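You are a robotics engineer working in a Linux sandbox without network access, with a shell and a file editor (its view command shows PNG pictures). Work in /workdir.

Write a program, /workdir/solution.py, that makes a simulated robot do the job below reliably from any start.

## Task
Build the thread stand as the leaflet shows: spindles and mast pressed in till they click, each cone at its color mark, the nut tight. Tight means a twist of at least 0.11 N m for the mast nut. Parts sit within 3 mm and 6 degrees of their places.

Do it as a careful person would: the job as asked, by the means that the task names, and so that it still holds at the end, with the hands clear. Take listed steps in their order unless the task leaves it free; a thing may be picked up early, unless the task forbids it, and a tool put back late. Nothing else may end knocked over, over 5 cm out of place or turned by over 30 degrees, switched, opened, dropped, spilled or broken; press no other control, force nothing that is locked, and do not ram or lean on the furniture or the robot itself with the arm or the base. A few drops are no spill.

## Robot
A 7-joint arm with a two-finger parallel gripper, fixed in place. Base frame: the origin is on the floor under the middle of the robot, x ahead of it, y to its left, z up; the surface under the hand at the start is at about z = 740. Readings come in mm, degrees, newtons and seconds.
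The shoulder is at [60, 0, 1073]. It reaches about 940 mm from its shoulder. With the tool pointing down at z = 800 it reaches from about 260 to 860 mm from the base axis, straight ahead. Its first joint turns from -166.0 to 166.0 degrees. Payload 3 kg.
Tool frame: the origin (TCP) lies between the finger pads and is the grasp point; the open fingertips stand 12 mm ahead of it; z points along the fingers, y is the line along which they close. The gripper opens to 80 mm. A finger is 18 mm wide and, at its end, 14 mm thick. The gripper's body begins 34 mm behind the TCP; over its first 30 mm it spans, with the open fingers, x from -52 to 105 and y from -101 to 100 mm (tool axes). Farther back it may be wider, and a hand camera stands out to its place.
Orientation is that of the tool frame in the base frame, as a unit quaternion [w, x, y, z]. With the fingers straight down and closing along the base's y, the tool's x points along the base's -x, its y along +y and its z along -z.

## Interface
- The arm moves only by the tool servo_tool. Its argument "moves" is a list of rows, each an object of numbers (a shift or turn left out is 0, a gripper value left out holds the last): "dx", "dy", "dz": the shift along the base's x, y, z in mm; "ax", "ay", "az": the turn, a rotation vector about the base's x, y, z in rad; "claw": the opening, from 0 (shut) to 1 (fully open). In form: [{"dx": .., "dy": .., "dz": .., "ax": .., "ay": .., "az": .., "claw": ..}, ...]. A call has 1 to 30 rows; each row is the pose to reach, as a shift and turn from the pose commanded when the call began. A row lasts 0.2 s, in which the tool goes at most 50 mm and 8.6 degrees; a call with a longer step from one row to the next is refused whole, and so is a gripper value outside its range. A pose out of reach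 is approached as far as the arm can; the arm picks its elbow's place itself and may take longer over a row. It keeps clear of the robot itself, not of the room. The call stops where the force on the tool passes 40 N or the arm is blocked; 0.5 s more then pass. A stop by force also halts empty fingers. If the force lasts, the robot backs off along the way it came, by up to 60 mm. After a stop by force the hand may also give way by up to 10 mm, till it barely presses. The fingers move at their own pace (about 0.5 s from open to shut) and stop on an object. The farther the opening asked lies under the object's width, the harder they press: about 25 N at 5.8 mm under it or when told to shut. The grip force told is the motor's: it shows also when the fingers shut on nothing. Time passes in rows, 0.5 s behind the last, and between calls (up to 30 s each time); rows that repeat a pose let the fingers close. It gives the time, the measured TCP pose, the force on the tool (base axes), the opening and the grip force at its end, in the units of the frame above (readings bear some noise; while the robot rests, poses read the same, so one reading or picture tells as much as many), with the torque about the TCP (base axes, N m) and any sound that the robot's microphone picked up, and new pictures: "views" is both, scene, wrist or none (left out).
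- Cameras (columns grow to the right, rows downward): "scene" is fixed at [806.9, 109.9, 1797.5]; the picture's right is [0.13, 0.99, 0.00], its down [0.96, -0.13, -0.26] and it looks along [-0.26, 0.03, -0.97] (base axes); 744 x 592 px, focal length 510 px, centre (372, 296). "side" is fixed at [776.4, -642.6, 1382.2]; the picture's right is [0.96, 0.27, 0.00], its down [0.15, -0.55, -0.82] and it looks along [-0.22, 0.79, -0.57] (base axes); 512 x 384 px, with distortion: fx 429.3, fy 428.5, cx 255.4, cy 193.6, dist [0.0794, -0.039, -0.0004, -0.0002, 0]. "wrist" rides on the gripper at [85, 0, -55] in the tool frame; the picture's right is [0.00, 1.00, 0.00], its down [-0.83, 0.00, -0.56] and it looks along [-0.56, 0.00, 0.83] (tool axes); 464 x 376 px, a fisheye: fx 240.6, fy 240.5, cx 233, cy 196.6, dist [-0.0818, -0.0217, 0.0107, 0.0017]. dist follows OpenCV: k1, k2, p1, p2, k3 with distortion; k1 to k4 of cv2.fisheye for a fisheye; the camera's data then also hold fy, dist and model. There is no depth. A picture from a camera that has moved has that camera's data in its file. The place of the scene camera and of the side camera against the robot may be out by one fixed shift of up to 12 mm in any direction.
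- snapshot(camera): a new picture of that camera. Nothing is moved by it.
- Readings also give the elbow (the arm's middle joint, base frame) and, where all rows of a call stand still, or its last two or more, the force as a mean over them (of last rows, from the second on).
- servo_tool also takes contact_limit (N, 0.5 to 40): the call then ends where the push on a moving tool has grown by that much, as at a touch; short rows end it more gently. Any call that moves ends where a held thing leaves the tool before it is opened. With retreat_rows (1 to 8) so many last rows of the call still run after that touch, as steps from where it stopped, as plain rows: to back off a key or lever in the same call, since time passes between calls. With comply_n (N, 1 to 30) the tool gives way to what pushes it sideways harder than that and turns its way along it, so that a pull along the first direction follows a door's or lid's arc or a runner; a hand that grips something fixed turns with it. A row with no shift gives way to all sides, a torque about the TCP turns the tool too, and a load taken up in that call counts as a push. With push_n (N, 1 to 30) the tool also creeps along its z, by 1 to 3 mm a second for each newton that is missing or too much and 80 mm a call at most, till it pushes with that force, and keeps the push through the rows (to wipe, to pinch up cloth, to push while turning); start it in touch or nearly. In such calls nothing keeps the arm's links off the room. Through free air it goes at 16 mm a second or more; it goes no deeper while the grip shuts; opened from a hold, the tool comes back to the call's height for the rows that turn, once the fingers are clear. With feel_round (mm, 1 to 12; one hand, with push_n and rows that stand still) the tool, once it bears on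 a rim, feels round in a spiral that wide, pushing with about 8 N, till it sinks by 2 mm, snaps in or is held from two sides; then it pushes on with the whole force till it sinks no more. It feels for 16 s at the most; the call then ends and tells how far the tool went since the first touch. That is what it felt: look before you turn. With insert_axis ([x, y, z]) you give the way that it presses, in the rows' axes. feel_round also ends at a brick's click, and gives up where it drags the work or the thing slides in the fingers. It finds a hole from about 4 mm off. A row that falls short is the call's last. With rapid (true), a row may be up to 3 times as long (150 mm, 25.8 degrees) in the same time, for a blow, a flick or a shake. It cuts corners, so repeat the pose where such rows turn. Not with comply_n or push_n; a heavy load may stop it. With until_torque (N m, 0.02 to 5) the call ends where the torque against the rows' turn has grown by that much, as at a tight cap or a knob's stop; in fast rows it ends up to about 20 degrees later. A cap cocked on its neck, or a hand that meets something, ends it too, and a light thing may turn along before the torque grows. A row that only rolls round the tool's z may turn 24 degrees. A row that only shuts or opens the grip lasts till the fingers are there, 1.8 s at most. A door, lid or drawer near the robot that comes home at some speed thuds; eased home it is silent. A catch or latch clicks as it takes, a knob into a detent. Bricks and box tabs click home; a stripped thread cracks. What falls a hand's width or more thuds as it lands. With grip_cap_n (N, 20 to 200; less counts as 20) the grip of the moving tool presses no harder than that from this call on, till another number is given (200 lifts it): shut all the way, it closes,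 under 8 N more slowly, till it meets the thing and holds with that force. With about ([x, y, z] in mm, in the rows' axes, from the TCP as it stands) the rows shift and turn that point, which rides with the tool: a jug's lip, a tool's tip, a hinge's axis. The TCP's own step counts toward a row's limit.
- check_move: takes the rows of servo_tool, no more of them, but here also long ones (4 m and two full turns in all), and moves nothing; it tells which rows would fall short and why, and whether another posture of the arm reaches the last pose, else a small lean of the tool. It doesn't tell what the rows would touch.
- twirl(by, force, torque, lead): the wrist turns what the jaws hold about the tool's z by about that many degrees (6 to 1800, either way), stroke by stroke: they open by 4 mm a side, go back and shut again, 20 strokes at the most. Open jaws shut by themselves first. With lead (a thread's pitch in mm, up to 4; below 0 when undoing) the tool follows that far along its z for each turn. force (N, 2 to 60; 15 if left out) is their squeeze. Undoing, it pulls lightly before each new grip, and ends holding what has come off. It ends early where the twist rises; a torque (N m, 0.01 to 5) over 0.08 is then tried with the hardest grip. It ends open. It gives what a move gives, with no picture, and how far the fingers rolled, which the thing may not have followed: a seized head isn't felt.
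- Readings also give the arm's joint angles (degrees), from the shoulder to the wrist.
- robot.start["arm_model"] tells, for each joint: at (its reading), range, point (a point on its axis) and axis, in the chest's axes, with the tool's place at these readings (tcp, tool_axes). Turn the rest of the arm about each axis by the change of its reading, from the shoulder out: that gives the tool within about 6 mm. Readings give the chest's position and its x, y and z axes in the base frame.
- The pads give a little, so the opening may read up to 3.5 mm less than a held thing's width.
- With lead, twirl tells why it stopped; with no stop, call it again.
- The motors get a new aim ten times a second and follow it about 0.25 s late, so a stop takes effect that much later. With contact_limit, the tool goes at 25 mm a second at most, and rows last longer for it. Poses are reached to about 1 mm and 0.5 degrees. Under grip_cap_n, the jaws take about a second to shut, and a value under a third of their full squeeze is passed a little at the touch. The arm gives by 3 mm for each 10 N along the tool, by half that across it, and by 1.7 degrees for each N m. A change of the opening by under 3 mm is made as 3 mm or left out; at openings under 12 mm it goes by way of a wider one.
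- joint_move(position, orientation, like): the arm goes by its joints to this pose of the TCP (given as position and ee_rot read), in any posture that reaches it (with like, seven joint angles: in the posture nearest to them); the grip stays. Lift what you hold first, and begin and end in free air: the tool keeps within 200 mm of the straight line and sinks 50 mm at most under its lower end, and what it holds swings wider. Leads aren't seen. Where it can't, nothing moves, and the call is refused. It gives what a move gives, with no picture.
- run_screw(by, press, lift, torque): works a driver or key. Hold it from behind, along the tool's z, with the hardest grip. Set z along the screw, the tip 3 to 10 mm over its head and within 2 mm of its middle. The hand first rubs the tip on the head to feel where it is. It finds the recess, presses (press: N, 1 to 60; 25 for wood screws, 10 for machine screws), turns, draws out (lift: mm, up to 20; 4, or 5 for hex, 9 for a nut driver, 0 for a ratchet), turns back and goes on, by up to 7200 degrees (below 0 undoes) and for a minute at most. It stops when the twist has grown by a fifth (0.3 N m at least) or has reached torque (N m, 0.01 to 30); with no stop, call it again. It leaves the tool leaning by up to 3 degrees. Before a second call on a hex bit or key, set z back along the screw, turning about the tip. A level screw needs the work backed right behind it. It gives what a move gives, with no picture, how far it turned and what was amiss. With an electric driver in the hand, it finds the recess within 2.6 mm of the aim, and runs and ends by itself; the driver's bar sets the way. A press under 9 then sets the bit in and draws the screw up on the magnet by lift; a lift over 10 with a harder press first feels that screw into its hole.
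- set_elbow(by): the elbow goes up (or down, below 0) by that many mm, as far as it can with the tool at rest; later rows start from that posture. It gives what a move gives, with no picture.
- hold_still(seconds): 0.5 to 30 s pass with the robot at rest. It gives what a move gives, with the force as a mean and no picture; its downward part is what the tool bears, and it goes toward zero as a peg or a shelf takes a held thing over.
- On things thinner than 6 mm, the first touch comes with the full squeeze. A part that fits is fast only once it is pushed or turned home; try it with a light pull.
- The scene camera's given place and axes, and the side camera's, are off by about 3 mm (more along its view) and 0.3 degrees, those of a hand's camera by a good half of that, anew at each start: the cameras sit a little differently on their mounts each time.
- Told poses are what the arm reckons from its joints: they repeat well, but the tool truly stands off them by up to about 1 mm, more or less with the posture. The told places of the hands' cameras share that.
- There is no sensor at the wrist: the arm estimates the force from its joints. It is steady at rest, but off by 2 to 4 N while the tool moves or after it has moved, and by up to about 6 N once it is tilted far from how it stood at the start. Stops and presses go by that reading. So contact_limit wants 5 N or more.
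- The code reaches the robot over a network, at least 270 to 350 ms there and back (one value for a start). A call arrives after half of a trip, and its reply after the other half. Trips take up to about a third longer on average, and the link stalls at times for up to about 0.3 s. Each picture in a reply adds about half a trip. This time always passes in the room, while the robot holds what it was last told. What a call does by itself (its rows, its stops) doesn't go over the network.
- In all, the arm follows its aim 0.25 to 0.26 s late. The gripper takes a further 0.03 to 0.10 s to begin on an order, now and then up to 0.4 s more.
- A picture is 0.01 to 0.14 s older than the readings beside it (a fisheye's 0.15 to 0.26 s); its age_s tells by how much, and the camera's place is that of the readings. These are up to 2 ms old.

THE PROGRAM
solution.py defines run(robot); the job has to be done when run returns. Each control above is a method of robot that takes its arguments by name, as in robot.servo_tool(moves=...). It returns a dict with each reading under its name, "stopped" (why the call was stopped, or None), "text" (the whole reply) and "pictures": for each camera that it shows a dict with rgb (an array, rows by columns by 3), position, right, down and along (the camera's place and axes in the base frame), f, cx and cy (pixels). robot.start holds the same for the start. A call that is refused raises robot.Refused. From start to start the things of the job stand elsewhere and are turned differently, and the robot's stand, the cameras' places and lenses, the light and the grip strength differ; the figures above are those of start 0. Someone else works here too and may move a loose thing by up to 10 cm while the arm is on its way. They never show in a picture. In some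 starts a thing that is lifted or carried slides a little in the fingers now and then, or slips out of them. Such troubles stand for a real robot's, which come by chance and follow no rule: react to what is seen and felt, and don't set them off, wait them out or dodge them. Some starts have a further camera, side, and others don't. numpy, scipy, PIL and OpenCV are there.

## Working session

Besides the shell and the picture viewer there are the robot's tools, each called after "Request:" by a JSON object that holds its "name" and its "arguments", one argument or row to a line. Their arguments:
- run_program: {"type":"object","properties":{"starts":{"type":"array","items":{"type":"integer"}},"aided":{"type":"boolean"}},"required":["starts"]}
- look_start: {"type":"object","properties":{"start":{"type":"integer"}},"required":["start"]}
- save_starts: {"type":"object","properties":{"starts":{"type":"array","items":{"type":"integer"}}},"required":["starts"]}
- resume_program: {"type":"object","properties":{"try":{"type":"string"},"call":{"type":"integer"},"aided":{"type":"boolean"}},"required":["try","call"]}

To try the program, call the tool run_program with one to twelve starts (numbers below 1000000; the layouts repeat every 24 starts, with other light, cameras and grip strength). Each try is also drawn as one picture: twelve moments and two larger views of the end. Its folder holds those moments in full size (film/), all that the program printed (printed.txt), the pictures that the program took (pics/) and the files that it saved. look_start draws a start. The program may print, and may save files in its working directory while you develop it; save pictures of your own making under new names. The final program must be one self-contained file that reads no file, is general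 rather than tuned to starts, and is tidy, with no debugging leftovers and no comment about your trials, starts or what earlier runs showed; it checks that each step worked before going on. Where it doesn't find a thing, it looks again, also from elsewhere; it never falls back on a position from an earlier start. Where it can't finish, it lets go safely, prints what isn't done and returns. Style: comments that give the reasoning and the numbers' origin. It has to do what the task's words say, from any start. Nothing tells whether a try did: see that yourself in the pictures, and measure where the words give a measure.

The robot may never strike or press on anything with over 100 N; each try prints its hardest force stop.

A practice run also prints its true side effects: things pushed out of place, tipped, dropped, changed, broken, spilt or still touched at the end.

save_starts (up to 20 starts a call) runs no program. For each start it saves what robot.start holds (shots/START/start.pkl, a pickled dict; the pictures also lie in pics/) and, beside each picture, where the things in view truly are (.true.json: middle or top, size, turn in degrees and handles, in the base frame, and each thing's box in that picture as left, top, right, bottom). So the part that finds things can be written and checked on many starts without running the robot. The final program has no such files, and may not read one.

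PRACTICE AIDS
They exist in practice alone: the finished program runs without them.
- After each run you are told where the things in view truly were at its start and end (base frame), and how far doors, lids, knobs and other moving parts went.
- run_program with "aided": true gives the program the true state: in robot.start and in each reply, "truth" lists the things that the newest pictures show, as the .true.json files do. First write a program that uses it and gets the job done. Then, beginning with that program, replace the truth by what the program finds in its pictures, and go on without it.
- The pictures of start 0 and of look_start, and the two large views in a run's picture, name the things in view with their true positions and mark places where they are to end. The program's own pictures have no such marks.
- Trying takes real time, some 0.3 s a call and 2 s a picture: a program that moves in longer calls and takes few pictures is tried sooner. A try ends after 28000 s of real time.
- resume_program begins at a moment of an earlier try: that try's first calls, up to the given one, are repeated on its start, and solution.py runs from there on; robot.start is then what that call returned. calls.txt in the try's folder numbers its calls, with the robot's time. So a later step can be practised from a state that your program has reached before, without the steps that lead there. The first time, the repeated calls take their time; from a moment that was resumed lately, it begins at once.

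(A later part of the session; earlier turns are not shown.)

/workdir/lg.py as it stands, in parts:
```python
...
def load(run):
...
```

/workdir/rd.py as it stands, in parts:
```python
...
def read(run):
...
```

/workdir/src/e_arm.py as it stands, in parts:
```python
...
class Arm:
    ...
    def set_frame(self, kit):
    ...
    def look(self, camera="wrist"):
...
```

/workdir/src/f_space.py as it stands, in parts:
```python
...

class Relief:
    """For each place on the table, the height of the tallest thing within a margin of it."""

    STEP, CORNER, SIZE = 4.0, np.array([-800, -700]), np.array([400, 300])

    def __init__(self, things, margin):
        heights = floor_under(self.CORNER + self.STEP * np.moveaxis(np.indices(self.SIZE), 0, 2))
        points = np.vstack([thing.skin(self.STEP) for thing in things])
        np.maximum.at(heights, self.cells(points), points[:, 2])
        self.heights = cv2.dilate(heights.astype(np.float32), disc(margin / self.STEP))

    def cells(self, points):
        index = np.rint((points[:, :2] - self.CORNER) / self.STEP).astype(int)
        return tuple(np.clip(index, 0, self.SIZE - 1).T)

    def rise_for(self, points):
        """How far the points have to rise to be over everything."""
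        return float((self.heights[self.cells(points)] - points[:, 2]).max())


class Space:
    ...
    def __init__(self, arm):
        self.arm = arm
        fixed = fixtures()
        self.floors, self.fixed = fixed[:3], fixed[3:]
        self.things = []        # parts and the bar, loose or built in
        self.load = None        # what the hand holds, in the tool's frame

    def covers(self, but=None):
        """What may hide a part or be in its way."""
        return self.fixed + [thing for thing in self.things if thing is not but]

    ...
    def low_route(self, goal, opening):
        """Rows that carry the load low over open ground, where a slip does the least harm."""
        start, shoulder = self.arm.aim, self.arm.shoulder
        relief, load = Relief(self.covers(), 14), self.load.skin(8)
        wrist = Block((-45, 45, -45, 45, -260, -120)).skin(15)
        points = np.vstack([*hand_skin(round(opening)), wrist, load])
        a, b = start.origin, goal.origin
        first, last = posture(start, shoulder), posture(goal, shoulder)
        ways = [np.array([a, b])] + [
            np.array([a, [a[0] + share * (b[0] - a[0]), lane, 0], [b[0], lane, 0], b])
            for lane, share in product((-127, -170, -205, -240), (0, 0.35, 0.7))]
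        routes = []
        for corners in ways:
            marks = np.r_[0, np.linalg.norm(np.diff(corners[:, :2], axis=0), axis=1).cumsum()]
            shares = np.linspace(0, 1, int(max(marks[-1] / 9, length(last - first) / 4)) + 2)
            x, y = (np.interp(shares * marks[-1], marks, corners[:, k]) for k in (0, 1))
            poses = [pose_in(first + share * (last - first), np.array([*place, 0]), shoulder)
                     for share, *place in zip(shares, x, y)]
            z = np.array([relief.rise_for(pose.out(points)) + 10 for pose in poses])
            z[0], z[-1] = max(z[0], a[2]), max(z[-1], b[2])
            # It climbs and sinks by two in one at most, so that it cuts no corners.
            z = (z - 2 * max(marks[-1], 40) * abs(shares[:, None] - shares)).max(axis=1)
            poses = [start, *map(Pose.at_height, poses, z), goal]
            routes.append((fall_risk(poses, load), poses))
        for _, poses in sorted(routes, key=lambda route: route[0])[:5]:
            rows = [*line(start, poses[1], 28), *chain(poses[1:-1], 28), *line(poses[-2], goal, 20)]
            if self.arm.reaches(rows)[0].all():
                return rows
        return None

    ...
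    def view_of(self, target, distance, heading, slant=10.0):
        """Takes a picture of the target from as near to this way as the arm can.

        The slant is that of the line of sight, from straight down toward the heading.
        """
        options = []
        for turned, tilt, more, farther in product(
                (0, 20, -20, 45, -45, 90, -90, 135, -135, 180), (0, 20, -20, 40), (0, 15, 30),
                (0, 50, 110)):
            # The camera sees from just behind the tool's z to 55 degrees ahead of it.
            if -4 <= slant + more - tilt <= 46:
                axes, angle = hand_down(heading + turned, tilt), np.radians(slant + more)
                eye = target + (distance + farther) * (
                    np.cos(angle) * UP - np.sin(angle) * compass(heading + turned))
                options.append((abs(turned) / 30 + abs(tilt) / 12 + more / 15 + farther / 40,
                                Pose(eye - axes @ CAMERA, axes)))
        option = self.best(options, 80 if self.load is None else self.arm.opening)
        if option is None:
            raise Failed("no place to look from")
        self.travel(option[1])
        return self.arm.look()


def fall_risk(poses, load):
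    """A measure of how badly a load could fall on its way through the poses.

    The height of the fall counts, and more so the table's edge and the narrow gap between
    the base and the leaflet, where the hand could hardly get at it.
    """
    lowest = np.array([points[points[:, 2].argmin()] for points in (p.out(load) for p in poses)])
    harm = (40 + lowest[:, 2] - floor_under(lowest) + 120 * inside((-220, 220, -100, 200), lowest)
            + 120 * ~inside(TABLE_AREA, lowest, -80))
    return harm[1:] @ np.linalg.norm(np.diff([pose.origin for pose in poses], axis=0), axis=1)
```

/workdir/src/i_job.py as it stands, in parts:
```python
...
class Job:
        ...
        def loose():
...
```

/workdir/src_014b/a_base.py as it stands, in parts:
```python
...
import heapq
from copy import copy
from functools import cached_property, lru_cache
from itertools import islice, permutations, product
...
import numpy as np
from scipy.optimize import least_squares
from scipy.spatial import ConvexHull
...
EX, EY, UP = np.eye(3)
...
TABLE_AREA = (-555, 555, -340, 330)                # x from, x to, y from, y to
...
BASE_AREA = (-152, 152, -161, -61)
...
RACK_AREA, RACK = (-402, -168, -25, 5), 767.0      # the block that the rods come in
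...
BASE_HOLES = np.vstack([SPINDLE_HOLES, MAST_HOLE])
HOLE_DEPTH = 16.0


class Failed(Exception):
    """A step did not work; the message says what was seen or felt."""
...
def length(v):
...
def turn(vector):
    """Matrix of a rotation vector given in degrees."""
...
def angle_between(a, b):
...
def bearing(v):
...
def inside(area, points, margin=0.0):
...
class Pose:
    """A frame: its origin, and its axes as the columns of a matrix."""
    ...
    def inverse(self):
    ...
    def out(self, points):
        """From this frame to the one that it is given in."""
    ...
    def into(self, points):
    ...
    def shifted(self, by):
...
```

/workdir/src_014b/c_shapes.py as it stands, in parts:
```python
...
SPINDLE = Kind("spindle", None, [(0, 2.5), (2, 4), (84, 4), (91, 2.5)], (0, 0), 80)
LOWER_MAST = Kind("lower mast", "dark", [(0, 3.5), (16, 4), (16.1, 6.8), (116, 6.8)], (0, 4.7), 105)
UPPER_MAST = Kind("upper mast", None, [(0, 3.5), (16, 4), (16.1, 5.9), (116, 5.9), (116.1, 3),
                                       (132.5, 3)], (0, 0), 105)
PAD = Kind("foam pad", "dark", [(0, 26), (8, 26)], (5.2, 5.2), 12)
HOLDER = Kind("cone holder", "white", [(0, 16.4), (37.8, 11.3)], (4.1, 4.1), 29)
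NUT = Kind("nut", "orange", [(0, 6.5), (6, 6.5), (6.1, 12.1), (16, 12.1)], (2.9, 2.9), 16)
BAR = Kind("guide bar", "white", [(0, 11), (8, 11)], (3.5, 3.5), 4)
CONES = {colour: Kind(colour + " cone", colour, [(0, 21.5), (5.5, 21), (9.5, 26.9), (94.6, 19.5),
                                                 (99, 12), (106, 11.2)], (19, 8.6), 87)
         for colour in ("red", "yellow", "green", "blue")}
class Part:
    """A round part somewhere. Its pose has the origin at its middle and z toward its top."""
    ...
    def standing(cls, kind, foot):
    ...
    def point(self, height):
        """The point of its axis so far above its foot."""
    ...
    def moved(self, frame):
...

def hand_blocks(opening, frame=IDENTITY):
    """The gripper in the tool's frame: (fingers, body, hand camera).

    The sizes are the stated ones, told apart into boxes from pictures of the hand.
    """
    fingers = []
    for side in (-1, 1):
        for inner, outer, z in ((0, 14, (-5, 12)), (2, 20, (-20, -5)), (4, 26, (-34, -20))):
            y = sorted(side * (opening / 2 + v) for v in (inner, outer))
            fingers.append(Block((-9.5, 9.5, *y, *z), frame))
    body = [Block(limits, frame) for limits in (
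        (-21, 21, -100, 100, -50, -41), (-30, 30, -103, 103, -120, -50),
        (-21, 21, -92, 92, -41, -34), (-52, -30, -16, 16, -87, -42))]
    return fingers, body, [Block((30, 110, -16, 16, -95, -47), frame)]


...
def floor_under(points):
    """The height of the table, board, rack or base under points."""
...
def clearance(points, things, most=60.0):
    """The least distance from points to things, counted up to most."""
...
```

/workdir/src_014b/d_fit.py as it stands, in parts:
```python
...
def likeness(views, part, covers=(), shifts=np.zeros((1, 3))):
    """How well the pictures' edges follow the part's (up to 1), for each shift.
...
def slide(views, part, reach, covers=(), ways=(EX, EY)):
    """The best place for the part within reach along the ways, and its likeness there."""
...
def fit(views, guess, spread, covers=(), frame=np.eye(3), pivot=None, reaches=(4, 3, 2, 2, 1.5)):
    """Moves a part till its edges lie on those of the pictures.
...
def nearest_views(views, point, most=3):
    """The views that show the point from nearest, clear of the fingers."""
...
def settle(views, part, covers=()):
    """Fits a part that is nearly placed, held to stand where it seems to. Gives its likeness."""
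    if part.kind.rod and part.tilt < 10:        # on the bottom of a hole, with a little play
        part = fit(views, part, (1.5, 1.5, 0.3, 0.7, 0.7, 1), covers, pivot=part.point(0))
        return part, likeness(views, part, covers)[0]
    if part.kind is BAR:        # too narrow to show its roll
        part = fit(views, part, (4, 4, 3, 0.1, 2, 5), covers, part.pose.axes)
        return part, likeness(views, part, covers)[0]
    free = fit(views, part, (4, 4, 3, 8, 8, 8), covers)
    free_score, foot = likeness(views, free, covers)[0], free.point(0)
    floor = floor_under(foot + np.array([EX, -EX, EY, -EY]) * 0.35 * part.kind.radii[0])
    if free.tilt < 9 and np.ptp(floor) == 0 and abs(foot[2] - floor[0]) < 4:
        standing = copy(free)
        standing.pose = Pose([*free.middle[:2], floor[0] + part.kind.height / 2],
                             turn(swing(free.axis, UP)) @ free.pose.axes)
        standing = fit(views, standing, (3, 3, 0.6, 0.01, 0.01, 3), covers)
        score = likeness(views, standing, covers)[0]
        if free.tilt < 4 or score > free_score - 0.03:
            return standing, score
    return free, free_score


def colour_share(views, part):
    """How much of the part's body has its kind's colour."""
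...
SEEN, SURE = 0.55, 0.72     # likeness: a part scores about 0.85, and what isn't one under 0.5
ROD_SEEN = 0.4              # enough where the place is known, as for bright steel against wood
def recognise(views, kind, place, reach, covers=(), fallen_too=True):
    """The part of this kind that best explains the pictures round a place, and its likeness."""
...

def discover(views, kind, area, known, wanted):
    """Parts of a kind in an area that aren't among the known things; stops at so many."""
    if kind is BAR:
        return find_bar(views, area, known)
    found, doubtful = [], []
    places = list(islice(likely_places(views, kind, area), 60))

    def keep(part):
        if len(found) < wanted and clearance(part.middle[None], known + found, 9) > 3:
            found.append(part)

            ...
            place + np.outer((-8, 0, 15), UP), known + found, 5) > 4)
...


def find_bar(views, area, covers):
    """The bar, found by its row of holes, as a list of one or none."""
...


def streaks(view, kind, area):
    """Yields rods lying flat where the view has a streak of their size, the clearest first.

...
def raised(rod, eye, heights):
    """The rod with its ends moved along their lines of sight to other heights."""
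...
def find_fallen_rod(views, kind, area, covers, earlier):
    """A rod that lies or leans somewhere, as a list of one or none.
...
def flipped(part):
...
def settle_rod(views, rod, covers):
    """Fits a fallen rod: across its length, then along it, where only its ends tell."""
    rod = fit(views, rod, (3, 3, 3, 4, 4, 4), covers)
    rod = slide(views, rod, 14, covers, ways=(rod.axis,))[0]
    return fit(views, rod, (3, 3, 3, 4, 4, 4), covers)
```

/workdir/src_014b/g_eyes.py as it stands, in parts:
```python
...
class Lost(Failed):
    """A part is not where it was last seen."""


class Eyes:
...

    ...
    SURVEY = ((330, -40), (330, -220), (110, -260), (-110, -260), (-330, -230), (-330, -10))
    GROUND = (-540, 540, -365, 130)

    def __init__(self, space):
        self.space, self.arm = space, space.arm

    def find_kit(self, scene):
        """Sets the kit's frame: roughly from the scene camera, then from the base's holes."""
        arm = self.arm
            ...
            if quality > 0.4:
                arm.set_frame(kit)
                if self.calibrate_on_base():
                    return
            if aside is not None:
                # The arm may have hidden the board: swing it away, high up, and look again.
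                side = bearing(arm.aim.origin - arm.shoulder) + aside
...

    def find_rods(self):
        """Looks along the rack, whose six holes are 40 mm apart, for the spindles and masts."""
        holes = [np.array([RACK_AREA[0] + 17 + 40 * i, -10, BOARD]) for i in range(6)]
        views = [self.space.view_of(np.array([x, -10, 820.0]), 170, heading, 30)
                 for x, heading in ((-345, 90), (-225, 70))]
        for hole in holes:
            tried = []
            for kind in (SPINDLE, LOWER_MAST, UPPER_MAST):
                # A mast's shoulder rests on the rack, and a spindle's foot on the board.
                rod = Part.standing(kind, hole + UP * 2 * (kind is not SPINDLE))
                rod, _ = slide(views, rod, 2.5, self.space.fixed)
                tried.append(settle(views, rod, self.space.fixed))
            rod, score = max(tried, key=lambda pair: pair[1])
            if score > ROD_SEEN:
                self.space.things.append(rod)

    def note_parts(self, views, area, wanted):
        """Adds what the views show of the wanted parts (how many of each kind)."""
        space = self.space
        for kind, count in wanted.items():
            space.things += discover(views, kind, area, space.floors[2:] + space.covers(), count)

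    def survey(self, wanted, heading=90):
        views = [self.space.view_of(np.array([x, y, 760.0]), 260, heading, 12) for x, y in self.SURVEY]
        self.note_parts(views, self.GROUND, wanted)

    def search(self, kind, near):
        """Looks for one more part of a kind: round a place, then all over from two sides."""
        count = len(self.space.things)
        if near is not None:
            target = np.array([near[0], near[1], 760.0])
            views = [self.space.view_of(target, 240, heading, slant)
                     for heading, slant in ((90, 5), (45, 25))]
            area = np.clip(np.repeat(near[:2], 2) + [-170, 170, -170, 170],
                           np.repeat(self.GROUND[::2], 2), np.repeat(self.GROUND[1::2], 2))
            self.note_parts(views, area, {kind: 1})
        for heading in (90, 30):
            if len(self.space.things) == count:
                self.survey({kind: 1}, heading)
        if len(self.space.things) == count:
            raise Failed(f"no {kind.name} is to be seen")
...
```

View /workdir/v/a.png

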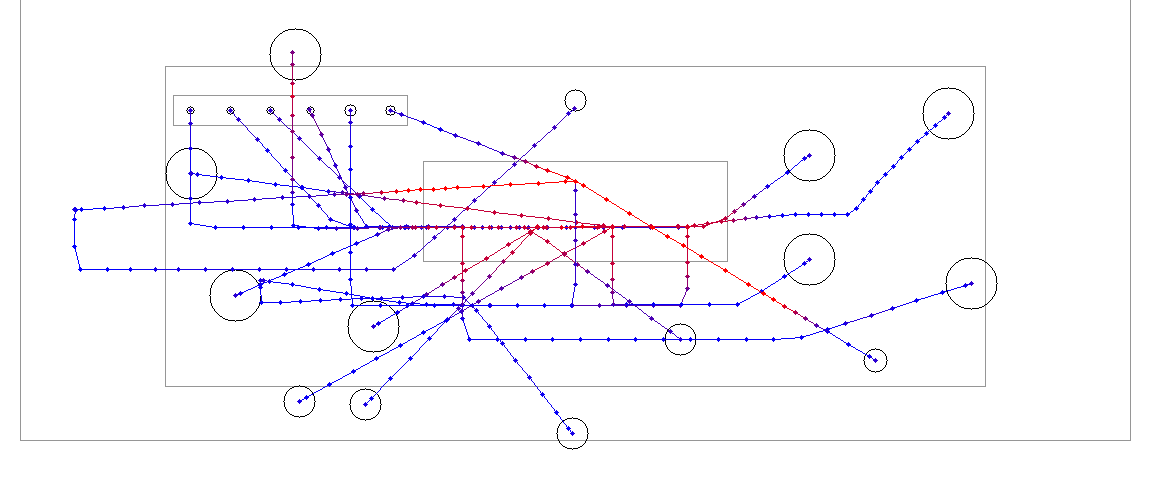

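```bash
cd /workdir && python3 - <<'EOF'
def sub(f, a, b, n=1):
    s=open(f).read(); assert s.count(a)>=1, (f,a); open(f,'w').write(s.replace(a,b) if n==0 else s.replace(a,b,n))
f='src/a_base.py'
sub(f,'from scipy.optimize','from scipy.ndimage import grey_closing\nfrom scipy.optimize')
sub(f,'HOLE_DEPTH = 16.0\n','HOLE_DEPTH = 16.0\nRACK_HOLES = np.array([[x, -10.0, RACK] for x in range(-385, -184, 40)])\n')
f='src/f_space.py'
sub(f,'''        self.things = []        # parts and the bar, loose or built in
''','''        self.loose, self.built = [], []     # parts that lie about, and those in their seats
''')
sub(f,'[thing for thing in self.things if thing is not but]','[part for part in self.loose + self.built if part is not but]')
sub(f,'''            # It climbs and sinks by two in one at most, so that it cuts no corners.
''','''            # It skips short dips, and climbs by two in one at most so that it cuts no corners.
            z = grey_closing(z, 11, mode="nearest")
''')
sub(f,'''    The height of the fall counts, and more so the table's edge and the narrow gap between
    the base and the leaflet, where the hand could hardly get at it.
''','''    The height of the fall counts, most over the stand. So do the table's edge and the narrow
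    gap between the base and the leaflet, where the hand could hardly get at it.
''')
sub(f,'''    harm = (40 + lowest[:, 2] - floor_under(lowest) + 120 * inside((-220, 220, -100, 200), lowest)
            + 120 * ~inside(TABLE_AREA, lowest, -80))''','''    fall = (lowest[:, 2] - floor_under(lowest)) * np.where(inside(BASE_AREA, lowest, 15), 3, 1)
    harm = (40 + fall + 120 * inside((-220, 220, -100, 200), lowest)
            + 120 * ~inside(TABLE_AREA, lowest, -80))''')
f='src/c_shapes.py'
sub(f,'''def hand_blocks(''','''class Seat:
    """Where a part belongs: the part as it sits there, and the rod that it goes onto or into."""

    def __init__(self, part, onto=None):
        self.part, self.kind, self.onto = part, part.kind, onto
        # How far it sinks from the first touch on.
        self.entry = (HOLE_DEPTH if part.kind.rod
                      else onto.point(onto.kind.height)[2] - part.point(0)[2])


def hand_blocks(''')
f='src/d_fit.py'
sub(f,'''        return part, likeness(views, part, covers)[0]
    if part.kind is BAR: ''','''        return part, likeness(views, part, covers)[0]
    if part.kind.rod:
        part = settle_rod(views, part, covers)
        return part, likeness(views, part, covers)[0]
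    if part.kind is BAR: ''')
sub(f,'''def discover(views, kind, area, known, wanted):
    """Parts of a kind in an area that aren't among the known things; stops at so many."""
    if kind is BAR:
        return find_bar(views, area, known)
    found, doubtful = [], []''','''def find_round_parts(views, kind, area, known, wanted):
    """Parts of a kind in an area that aren't among the known things; stops at so many."""
    found, doubtful = [], []''')
sub(f,'''def streaks(''','''def rod_in_hole(views, kind, mouth, covers):
    """A rod of this kind as it would stand in a hole, and how well the views agree."""
    # In the rack a spindle's foot rests on the board. The other holes have a catch, on which
    # a rod may rest higher.
    in_rack = inside(RACK_AREA, mouth)
    rod = Part.standing(kind, mouth - UP * (HOLE_DEPTH + 2 * (in_rack and kind is SPINDLE)))
    views = nearest_views(views, rod.point(0.7 * kind.height))
    rod = slide(views, rod, 2.5, covers)[0]
    if not in_rack:
        rod = slide(views, rod.shifted(5 * UP), 6, covers, ways=(UP,))[0]
    return settle(views, rod, covers)


def streaks(''')
sub(f,'''    rod = slide(views, rod, 14, covers, ways=(rod.axis,))[0]
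    return fit(views, rod, (3, 3, 3, 4, 4, 4), covers)
''','''    tried = []
    for way, bonus in ((rod, 0.02), (flipped(rod), 0.0)):
        way = slide(views, way, 20, covers, ways=(way.axis,))[0]
        way = fit(views, way, (3, 3, 3, 4, 4, 4), covers)
        ends = np.array([way.point(0), way.point(way.kind.height)])
        levels = floor_under(ends) + way.kind.width / 2
        if np.ptp(levels) == 0 and abs(ends[:, 2] - levels).max() < 5:      # it lies flat
            way = fit(views, raised(way, views[0].pose.origin, levels),
                      (3, 3, 0.1, 0.1, 0.1, 4), covers)
        tried.append((likeness(views, way, covers)[0] + bonus, way))
    return max(tried, key=lambda pair: pair[0])[1]
''')
sub(f,'''def find_bar(''','''def follow_up(views, part, covers):
    """The part as the views show it at about its last place, and its likeness."""
    best = settle(views, slide(views, part, 4, covers)[0], covers)
    if best[1] < SURE and not part.kind.rod and part.kind is not BAR:
        best = max(best, recognise(views, part.kind, part.middle, 10, covers), key=lambda t: t[1])
    return best


def find_bar(''')

f='src/g_eyes.py'
s=open(f).read()
i=s.index('    def find_rods(self):')
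s=s[:i]+'''    def find_rods(self):
        """Looks along the rack for the spindles and masts."""
        views = [self.space.view_of(np.array([x, -10, 820.0]), 170, heading, 30)
                 for x, heading in ((-345, 90), (-225, 70))]
        for mouth in RACK_HOLES:
            rod, score = max((rod_in_hole(views, kind, mouth, self.space.fixed)
                              for kind in (SPINDLE, LOWER_MAST, UPPER_MAST)), key=lambda t: t[1])
            if score > ROD_SEEN:
                self.space.loose.append(rod)

    def take_stock(self):
        """Finds the loose parts. The pictures are kept, to tell later what is new in a place."""
        self.find_rods()
        behind_base = self.space.view_of(np.array([0, 0, 769.0]), 170, 90, 15)
        self.note_parts([behind_base], (-200, 200, -100, 40), BAR)
        views = self.survey(self.SURVEY, 90)
        for kind, count in {**dict.fromkeys(CONES.values(), 1), PAD: 4, NUT: 1, HOLDER: 4}.items():
            self.note_parts(views, self.GROUND, kind, count)
        self.earlier += [behind_base, *views]

    def survey(self, places, heading):
        views = []
        for x, y in places:
            with suppress(NoView):      # a far corner may be out of reach
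                views.append(self.space.view_of(np.array([x, y, 760.0]), 260, heading, 12))
        return views

    def note_parts(self, views, area, kind, count=1):
        """Adds up to so many parts of a kind that the views show and that aren't known yet."""
        known = self.space.floors[2:] + self.space.covers()
        if kind is BAR:
            found = find_bar(views, area, known)
        elif kind.rod:
            found = (self.rod_in_free_hole(views, kind)
                     or find_fallen_rod(views, kind, area, known + self.mirages, self.earlier))
        else:
            found = find_round_parts(views, kind, area, known + self.mirages, count)
        self.space.loose += found
        return found

    def rod_in_free_hole(self, views, kind):
        """A rod that slips over a hole drops back into it. Gives a list of one or none."""
        space = self.space
        sockets = [part.point(part.kind.height) for part in space.built if part.kind is LOWER_MAST]
        tried = [rod_in_hole(views, kind, mouth, space.covers())
                 for mouth in (*RACK_HOLES, *BASE_HOLES, *sockets)
                 if clearance(mouth[None] + 10 * UP, space.loose + space.built, 3) > 2]
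        rod, score = max(tried, key=lambda pair: pair[1])
        return [rod] * bool(score > ROD_SEEN)

    def review(self, views, area):
        """Finds the loose parts again that a falling one has knocked aside."""
        space = self.space
        for part in [p for p in space.loose if inside(area, p.middle) and not p.kind.rod]:
            near = nearest_views(views, part.middle)
            if near and slide(near, part, 4, space.covers(part))[1] < ROD_SEEN:
                space.loose.remove(part)
                if not self.note_parts(views, area, part.kind):
                    space.loose.append(part)        # it may only be hidden

    def search(self, kind, near):
        """Looks for one more part of a kind: round a place, then all over from two sides."""
        if near is not None:
            target, views = np.array([near[0], near[1], 765.0]), []
            for heading, slant in ((90, 5), (45, 28), (135, 28)):
                with suppress(NoView):
                    views.append(self.space.view_of(target, 220, heading, slant))
            area = np.clip(np.repeat(near[:2], 2) + [-190, 190, -190, 190],
                           np.repeat(self.GROUND[::2], 2), np.repeat(self.GROUND[1::2], 2))
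            found = self.note_parts(views, area, kind)
            self.review(views, area)
            if found:
                return
        for places, heading in ((self.SURVEY + self.GAP, 90), (self.SURVEY + self.GAP + self.RIM, 30)):
            if self.note_parts(self.survey(places, heading), self.WHOLE_TABLE, kind):
                return
        raise Missing(f"no {kind.name} is to be seen")

    def forget(self, part, why="it isn't where it was last seen"):
        self.space.loose.remove(part)
        raise Lost(why, part.middle)

    def renew(self, part, seen):
        self.space.loose[self.space.loose.index(part)] = seen
        return seen

    def look_at(self, part, heading):
        """Looks down on a part from close by. Gives the part as it is now, and the views."""
        kind, lying = part.kind, part.tilt > 35
        if kind.rod and lying:      # from both sides, which gives its height and shows its ends
            ways = [(120, bearing(part.axis) + side, 22) for side in (90, -90)]
        else:       # what is tall shows only its top from straight above
            slant = 5 if lying or kind.height < 60 else 20 if kind.rod else 30
            ways = [(170 if kind is BAR else 130, heading, slant)]
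        target = part.middle if lying else part.point(kind.grip)
        views = [self.space.view_of(target, *way) for way in ways]
        seen, score = follow_up(views, part, self.space.covers(part))
        if score < (ROD_SEEN if kind.rod else SEEN):
            self.forget(part)
        return self.renew(part, seen), views

    def look_again(self, part, views):
        """Checks from where the hand is that the part is still there, and fits it to all views."""
        view, covers = self.arm.look(), self.space.covers(part)
        if slide([view], part, 5, covers)[1] < ROD_SEEN:
            self.forget(part)
        return self.renew(part, settle([*views, view], part, covers)[0])

    def check_load(self):
        """Measures how the held part sits in the fingers. It may have slid down or swung."""
        view, covers = self.arm.look(), self.space.covers()
        tool, held = view.tool, self.space.load.moved(view.tool)
        score = likeness([view], held, covers)[0]
        best = (held, score + 0.08)
        pinch = tool.out(np.array([0, 0, 5.0]))
        for angle in (0,) if score > SURE or held.kind is PAD else range(-60, 61, 6):
            axes = turn(angle * tool.axes[:, 1])
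            swung = held.moved(Pose(pinch - axes @ pinch, axes))
            ways = (tool.axes[:, 0], UP) if held.kind is PAD else (swung.axis,)
            slid, slid_score = slide([view], swung, 8 if held.kind is PAD else 14, covers, ways)
            best = max(best, (slid, slid_score - abs(angle) / 600), key=lambda pair: pair[1])
        seen = fit([view], best[0], (0.7, 0.2, 1.0, 0.7, 2.5, 0.7 if held.kind is BAR else 2.5),
                   covers, tool.axes, tool.origin)
        # The hold as reckoned is better than this one picture unless they clearly differ.
        differs = length(seen.point(0) - held.point(0)) > 2 or angle_between(seen.axis, held.axis) > 4
        if differs and likeness([view], seen, covers)[0] > max(ROD_SEEN, score):
            self.space.load = seen.moved(tool.inverse())

    def at_seat(self, seat, just_left):
        """The part as it is seen on its rod, whether down or stuck, or None.

        Where the hand has just left it, the first look is from there.
        """
        covers, seen = self.space.covers(), None
        for way in [None] * just_left + [(170, 90, 45), (170, 45, 35)]:
            view = self.arm.look() if way is None else self.space.view_of(seat.part.middle, *way)
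            down, score = slide([view], seat.part, 4, covers, ways=(UP,))
            stuck, stuck_score = slide([view], seat.part.shifted(seat.entry / 2 * UP),
                                       seat.entry / 2 + 2, covers, ways=(UP,))
            if stuck_score > max(SEEN, score + 0.1):
                seen = stuck
            elif score > ROD_SEEN and colour_share([view], down) > 0.3:
                return down
        return seen
'''
s=s.replace('''    """A part is not where it was last seen."""

''','''    """A part is not where it was thought to be."""

    def __init__(self, why, place):
        super().__init__(why)
        self.place = place


class Missing(Failed):
    """A part is not to be found anywhere."""

''')
s=s.replace('''    GROUND = (-540, 540, -365, 130)
''','''    GROUND = (-540, 540, -365, 130)
    # A part that fell may also be behind the base, or have rolled far.
    GAP = ((-110, -20), (110, -20))
    RIM = ((-480, -200), (-400, 170), (400, 170), (480, -200))
    WHOLE_TABLE = (-555, 555, -365, 330)
''')
s=s.replace('''        self.space, self.arm = space, space.arm
''','''        self.space, self.arm = space, space.arm
        self.earlier = []       # pictures from before anything was moved
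        self.mirages = []       # what looked like a part, but wasn't one to the fingers
''')
s=s.replace('''                arm.set_frame(kit)
            elif not sightings and distance < 200:
                return False
''','''                arm.set_frame(kit)
            elif not sightings and distance < 200:
                return False
        self.earlier = [copy(view) for view in views]
''') if 0 else s
open(f,'w').write(s)
sub('src/a_base.py','from copy import copy\n','from contextlib import suppress\nfrom copy import copy\n')
sub('src/f_space.py','''            raise Failed("no place to look from")''','''            raise NoView("there is no place to look from")''')
sub('src/f_space.py','''class Relief:''','''class NoView(Failed):
    """The hand camera can't be brought to see a place."""


class Relief:''')
EOF
grep -h "height_over\|check_load" runs/014_start9[6-9]/log.txt | awk '{print}' | cut -c1-170 | sed -n 1,50p; grep -h -A3 "twirl" runs/014_start96/log.txt | cut -c1-260; python3 - <<'EOF'
import sys; sys.path.insert(0,'/workdir')
from rd import *
for n,k,r in read('014_start96'):
    if n=='twirl': print(r['text'][:600].replace('\n',' | '), [x for x in r if x not in('text',)]); 
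EOF
```

```text
[83 t150] check_load spindle L 0.8 -> 0.81 shift [-0.2 -0.   0. ] foot [ 0.5 -0.1  0. ] turn [0.  0.5 0. ] true-est [-0.2  0.3 -0.4] T1
[106 t183] check_load spindle L 0.85 -> 0.85 shift [-0.2  0.  -0.3] foot [-0.2 -0.1 -0.3] turn [0.1 0.  0. ] true-est [-0.6 -0.1 -0.6] T0
[129 t216] check_load spindle L 0.82 -> 0.82 shift [-0.2 -0.1 -0. ] foot [ 0.3 -0.3 -0. ] turn [ 0.2  0.3 -0.1] true-est [ 0.2 -0.4  0.2] T0
[151 t249] check_load spindle L 0.82 -> 0.82 shift [-0.2 -0.2  0. ] foot [ 0.4 -0.2  0.1] turn [ 0.1  0.4 -0. ] 
[178 t287] check_load foam pad L 0.42 -> 0.43 shift [ 0.  -0.  -0.1] foot [ 0.2 -0.  -0.1] turn [ 0.1  0.7 -0. ] true-est [0.3 0.3 0.1] T0
[183 t296] height_over foam pad 0.0 L 0.9 true-est [ 0.1  0.4 -0. ] T0
[201 t319] check_load foam pad L 0.28 -> 0.42 shift [-0.2 -0.1 -1.3] foot [ 0.2 -0.1 -1.3] turn [ 0.1  1.6 -0.1] true-est [-0.2  0.1 -0.8] T0
[206 t328] height_over foam pad 0.5 L 0.89 true-est [-1.4  0.5 -0. ] T0
[224 t353] check_load foam pad L 0.46 -> 0.51 shift [-0.3 -0.1 -0.2] foot [-0.1 -0.1 -0.2] turn [ 0.1  1.2 -0.1] true-est [-0.1  0.1 -0. ] T0
[230 t368] height_over foam pad -0.5 L 0.93 true-est [-0.7 -0.2 -0. ] T0
[248 t394] check_load foam pad L 0.42 -> 0.57 shift [-0.3 -0.  -1.1] foot [-0.  -0.1 -1.1] turn [ 0.1  1.2 -0. ] true-est [-0.3 -0.2  0.4] T0
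[253 t403] height_over foam pad 0.0 L 0.87 true-est [-0.   0.6 -0. ] T0
[271 t425] check_load cone holder L 0.64 -> 0.67 shift [-0.5  0.  -0.1] foot [-1.5  0.1 -0.1] turn [-0.1 -1.9 -0. ] true-est [-0.1 -0.6 -0.2] T0
[276 t434] height_over cone holder 0.5 L 0.77 true-est [ 0.1 -1.   1.1] T0
[294 t456] check_load cone holder L 0.73 -> 0.78 shift [-0.4 -0.   0.1] foot [-1.4 -0.   0.1] turn [-0.  -2.1  0. ] true-est [-0.7 -0.7  0.3] T1
[299 t464] height_over cone holder 0.5 L 0.73 true-est [0.1 0.5 1.1] T0
[317 t486] check_load cone holder L 0.73 -> 0.83 shift [-0.7 -0.1 -0.2] foot [-1.6  0.  -0.2] turn [-0.2 -1.8 -0. ] true-est [-0.4  0.   0. ] T0
[323 t505] height_over cone holder 0.5 L 0.77 true-est [ 0.7 -0.2  1.1] T0
[389 t598] check_load cone holder L 0.67 -> 0.7 shift [-0.7  0.   0.2] foot [-1.4 -0.3  0.2] turn [ 0.6 -1.2  0.1] true-est [ 0.7 -1.   0.6] T1
[394 t607] height_over cone holder 1.0 L 0.68 true-est [-0.   0.6  1.1] T0
[412 t630] check_load lower mast L 0.78 -> 0.76 shift [-0.5 -0.1 -0.5] foot [-0.4 -0.1 -0.5] turn [-0.   0.   0.1] 
[435 t665] check_load yellow cone L 0.65 -> 0.67 shift [ 0.1 -0.1 -0.1] foot [-0.3  0.7 -0.1] turn [-0.5 -0.3 -0. ] true-est [-0.   0.5 -0.5] T0
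[440 t675] height_over yellow cone 1.0 L 0.89 true-est [0.1 0.4 1. ] T0
[458 t699] check_load green cone L 0.7 -> 0.68 shift [ 0.5 -0.1 -0.5] foot [ 0.5 -0.4 -0.5] turn [ 0.2 -0.   0.1] true-est [-0.6  0.7 -1. ] T0
[463 t708] height_over green cone 1.5 L 0.86 true-est [-0.6 -0.2  1. ] T0
[481 t731] check_load red cone L 0.72 -> 0.71 shift [ 0.6 -0.2 -0.1] foot [ 1.1  0.1 -0.1] turn [-0.2  0.4  0.1] true-est [-0.4  0.  -0.1] T1
[486 t741] height_over red cone 2.0 L 0.8 true-est [-1.4  0.6  1. ] T0
[504 t766] check_load blue cone L 0.65 -> 0.64 shift [ 0.1  0.1 -0.1] foot [ 1.9  0.3 -0.8] turn [-0.   1.3  0.2] true-est [-0.5  0.7 -0.3] T0
[509 t776] height_over blue cone 1.0 L 0.76 true-est [-0.7  1.3  1. ] T0
[527 t798] check_load upper mast L 0.54 -> 0.53 shift [-0.2 -0.2  0.4] foot [ 0.7 -0.5  0.4] turn [0.2 0.5 0.4] 
[566 t853] check_load guide bar L 0.83 -> 0.84 shift [ 0.5  0.  -0.4] foot [ 0.5  0.  -0.4] turn [-0.  -0.2 -0.1] true-est [ 0.6  0.8 -0.3] T0
[571 t861] height_over guide bar 0.0 L 0.83 true-est [-0.   0.5 -0. ] T0
[590 t889] check_load nut L 0.55 -> 0.56 shift [-0.2 -0.   0. ] foot [ 0.6  0.  -0. ] turn [-0.   2.9  0. ] 
[83 t157] check_load spindle L 0.77 -> 0.78 shift [-0.3  0.1 -0.5] foot [ 0.5 -0.2 -0.5] turn [0.2 0.6 0.1] true-est [ 1.3 -0.8  0.2] T0
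[105 t188] check_load spindle L 0.8 -> 0.8 shift [-0.1  0.1  0.2] foot [0.2 0.1 0.2] turn [-0.   0.2  0. ] true-est [ 0.6 -0.8 -0.6] T0
[85 t139] check_load spindle L 0.73 -> 0.7 shift [-0.1  0.1 -0.3] foot [-0.1  0.2 -0.3] turn [-0. -0. -0.] true-est [-0.9 -0.3  0.5] T0
[108 t171] check_load spindle L 0.82 -> 0.82 shift [-0.2  0.  -0.2] foot [-0.3 -0.3 -0.2] turn [ 0.3 -0.1  0. ] true-est [ 0.  -0.2  0.8] T0
[131 t203] check_load spindle L 0.76 -> 0.76 shift [-0.2  0.1  0.1] foot [-0.1  0.1  0.1] turn [-0.   0.1  0. ] true-est [-0.5 -0.5  0.8] T0
[154 t237] check_load spindle L 0.84 -> 0.85 shift [-0.2  0.1  0.2] foot [-0.4  0.   0.2] turn [ 0.  -0.2  0.1] 
[177 t268] check_load foam pad L 0.42 -> 0.48 shift [-0.3  0.  -0.5] foot [-0.   0.  -0.5] turn [-0.   1.6  0. ] true-est [-0.5 -0.3 -0.2] T0
[182 t277] height_over foam pad 0.5 L 0.93 true-est [-1.1  0.1  0. ] T0
[202 t303] check_load foam pad L 0.33 -> 0.33 shift [0. 0. 0.] foot [0. 0. 0.] turn [0. 0. 0.] true-est [-1.1  0.1  0.1] T0
[207 t312] height_over foam pad 0.0 L 0.85 true-est [-0.4 -0.4  0. ] T0
[225 t334] check_load foam pad L 0.39 -> 0.42 shift [-0.4  0.  -0.5] foot [-0.1  0.  -0.5] turn [-0.1  1.5  0. ] true-est [-0.8  0.1 -0.5] T0
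[230 t343] height_over foam pad -0.5 L 0.93 true-est [-0.4 -0.3  0. ] T0
[249 t372] check_load foam pad L 0.37 -> 0.43 shift [-0.2 -0.  -0.4] foot [ 0.1 -0.  -0.4] turn [0.  1.7 0. ] true-est [-0.  -0.9  0.5] T1
[255 t390] height_over foam pad -0.5 L 0.91 true-est [0.2 0.6 0. ] T0
[273 t414] check_load cone holder L 0.69 -> 0.74 shift [-0.7  0.  -0.1] foot [-1.2 -0.  -0.1] turn [ 0.1 -1.   0. ] true-est [ 0.1 -0.1 -0.2] T0
[278 t423] height_over cone holder 0.5 L 0.76 true-est [-0.3 -0.6  1.1] T0
[312 t464] check_load cone holder L 0.59 -> 0.64 shift [-0.8  0.   0.2] foot [-1.7 -0.1  0.2] turn [ 0.4 -1.7  0.1] true-est [ 0.3 -0.8 -0. ] T0
[593 t934]     twirl {'by': 720, 'force': 15, 'torque': 0.15, 'lead': 1.0} z 999.9 F [-0.2 -2.6  0.3] op 38.0 ['stops so far: 1, the hardest at 48 N', 'fingers rolled: 720.0']
[594 t983]     twirl {'by': 720, 'force': 15, 'torque': 0.15, 'lead': 1.0} z 1000.2 F [ 0.4 -2.3  0.8] op 37.8 ['stops so far: 1, the hardest at 48 N', 'fingers rolled: 720.0']
[595 t1030]     twirl {'by': 720, 'force': 15, 'torque': 0.15, 'lead': 1.0} z 998.8 F [-0.5 -1.2  1.4] op 37.8 ['stops so far: 1, the hardest at 48 N', 'fingers rolled: 720.0']
[596 t1049]     twirl {'by': 720, 'force': 15, 'torque': 0.15, 'lead': 1.0} z 999.0 F [-0.5 -0.4  0.6] op 37.8 ['stops so far: 1, the hardest at 48 N', 'fingers rolled: 2.0', 'stopped: the twist at the wrist rose to the torque asked for']
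[597 t1051]     servo_tool {} z 999.0 F [-0.4 -0.4  0.6] op 49.9 ['stops so far: 1, the hardest at 48 N']
[598 t1053]     servo_tool {} z 1044.1 F [-1.6 -0.7 -0.4] op 49.9 ['stops so far: 1, the hardest at 48 N']
[598 t1053] BUILT nut 
time: 934.4 | position: [615.9, 219.5, 999.9] | ee_rot: [-0.024, 0.384, 0.923, 0.008] | force: [-0.2, -2.6, 0.3] | mean force: [-0.1, -2.6, 0.25] | torque: [0.13, 0.17, 0.0] | opening: 38.0 | finger_force: 0.0 | joint angles: [12.0, 13.4, 9.4, 111.8, 0.5, 56.3, 66.1] | elbow: [206.1, 45.0, 1361.0] | chest position: [-0.1, -0.0, 1073.0] | chest axes: [[1.0, 0.0, 0.0], [0.0, 1.0, 0.0], [0.0, 0.0, 1.0]] | stops so far: 1, the hardest at 48 N | fingers rolled: 720.0 | strokes: 5 ['stopped', 'time', 'position', 'ee_rot', 'force', 'mean force', 'torque', 'opening', 'finger_force', 'joint angles', 'elbow', 'chest position', 'chest axes', 'stops so far', 'fingers rolled', 'strokes', 'truth', 'pictures']
time: 982.6 | position: [615.8, 219.5, 1000.2] | ee_rot: [-0.02, 0.384, 0.923, 0.013] | force: [0.4, -2.3, 0.8] | mean force: [0.42, -2.22, 0.79] | torque: [0.17, 0.18, 0.09] | opening: 37.8 | finger_force: 0.1 | joint angles: [15.3, 12.9, 6.0, 112.5, 1.6, 55.3, 65.4] | elbow: [203.0, 48.1, 1363.1] | chest position: [-0.1, -0.0, 1073.0] | chest axes: [[1.0, 0.0, 0.0], [0.0, 1.0, 0.0], [0.0, 0.0, 1.0]] | stops so far: 1, the hardest at 48 N | fingers rolled: 720.0 | strokes: 5 ['stopped', 'time', 'position', 'ee_rot', 'force', 'mean force', 'torque', 'opening', 'finger_force', 'joint angles', 'elbow', 'chest position', 'chest axes', 'stops so far', 'fingers rolled', 'strokes', 'truth', 'pictures']
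time: 1029.8 | position: [616.0, 219.1, 998.8] | ee_rot: [-0.02, 0.384, 0.923, 0.018] | force: [-0.5, -1.2, 1.4] | mean force: [-0.38, -1.21, 1.41] | torque: [0.04, 0.15, 0.18] | opening: 37.8 | finger_force: 0.0 | joint angles: [16.0, 12.8, 5.0, 113.0, 2.5, 54.5, 64.6] | elbow: [202.0, 48.0, 1363.1] | chest position: [-0.1, -0.0, 1073.0] | chest axes: [[1.0, 0.0, 0.0], [0.0, 1.0, 0.0], [0.0, 0.0, 1.0]] | stops so far: 1, the hardest at 48 N | fingers rolled: 720.0 | strokes: 5 ['stopped', 'time', 'position', 'ee_rot', 'force', 'mean force', 'torque', 'opening', 'finger_force', 'joint angles', 'elbow', 'chest position', 'chest axes', 'stops so far', 'fingers rolled', 'strokes', 'truth', 'pictures']
time: 1049.2 | position: [615.7, 219.1, 999.0] | ee_rot: [-0.018, 0.914, -0.406, -0.018] | force: [-0.5, -0.4, 0.6] | mean force: [-0.52, -0.44, 0.55] | torque: [-0.19, 0.07, 0.29] | opening: 37.8 | finger_force: 0.1 | joint angles: [0.0, 13.5, 21.9, 113.2, -2.6, 54.2, -109.2] | elbow: [208.0, 31.0, 1361.9] | chest position: [-0.1, -0.0, 1073.0] | chest axes: [[1.0, 0.0, 0.0], [0.0, 1.0, 0.0], [0.0, 0.0, 1.0]] | stops so far: 1, the hardest at 48 N | fingers rolled: 2.0 | strokes: 2 | stopped: the twist at the wrist rose to the torque asked for ['stopped', 'time', 'position', 'ee_rot', 'force', 'mean force', 'torque', 'opening', 'finger_force', 'joint angles', 'elbow', 'chest position', 'chest axes', 'stops so far', 'fingers rolled', 'strokes', 'truth', 'pictures']
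```

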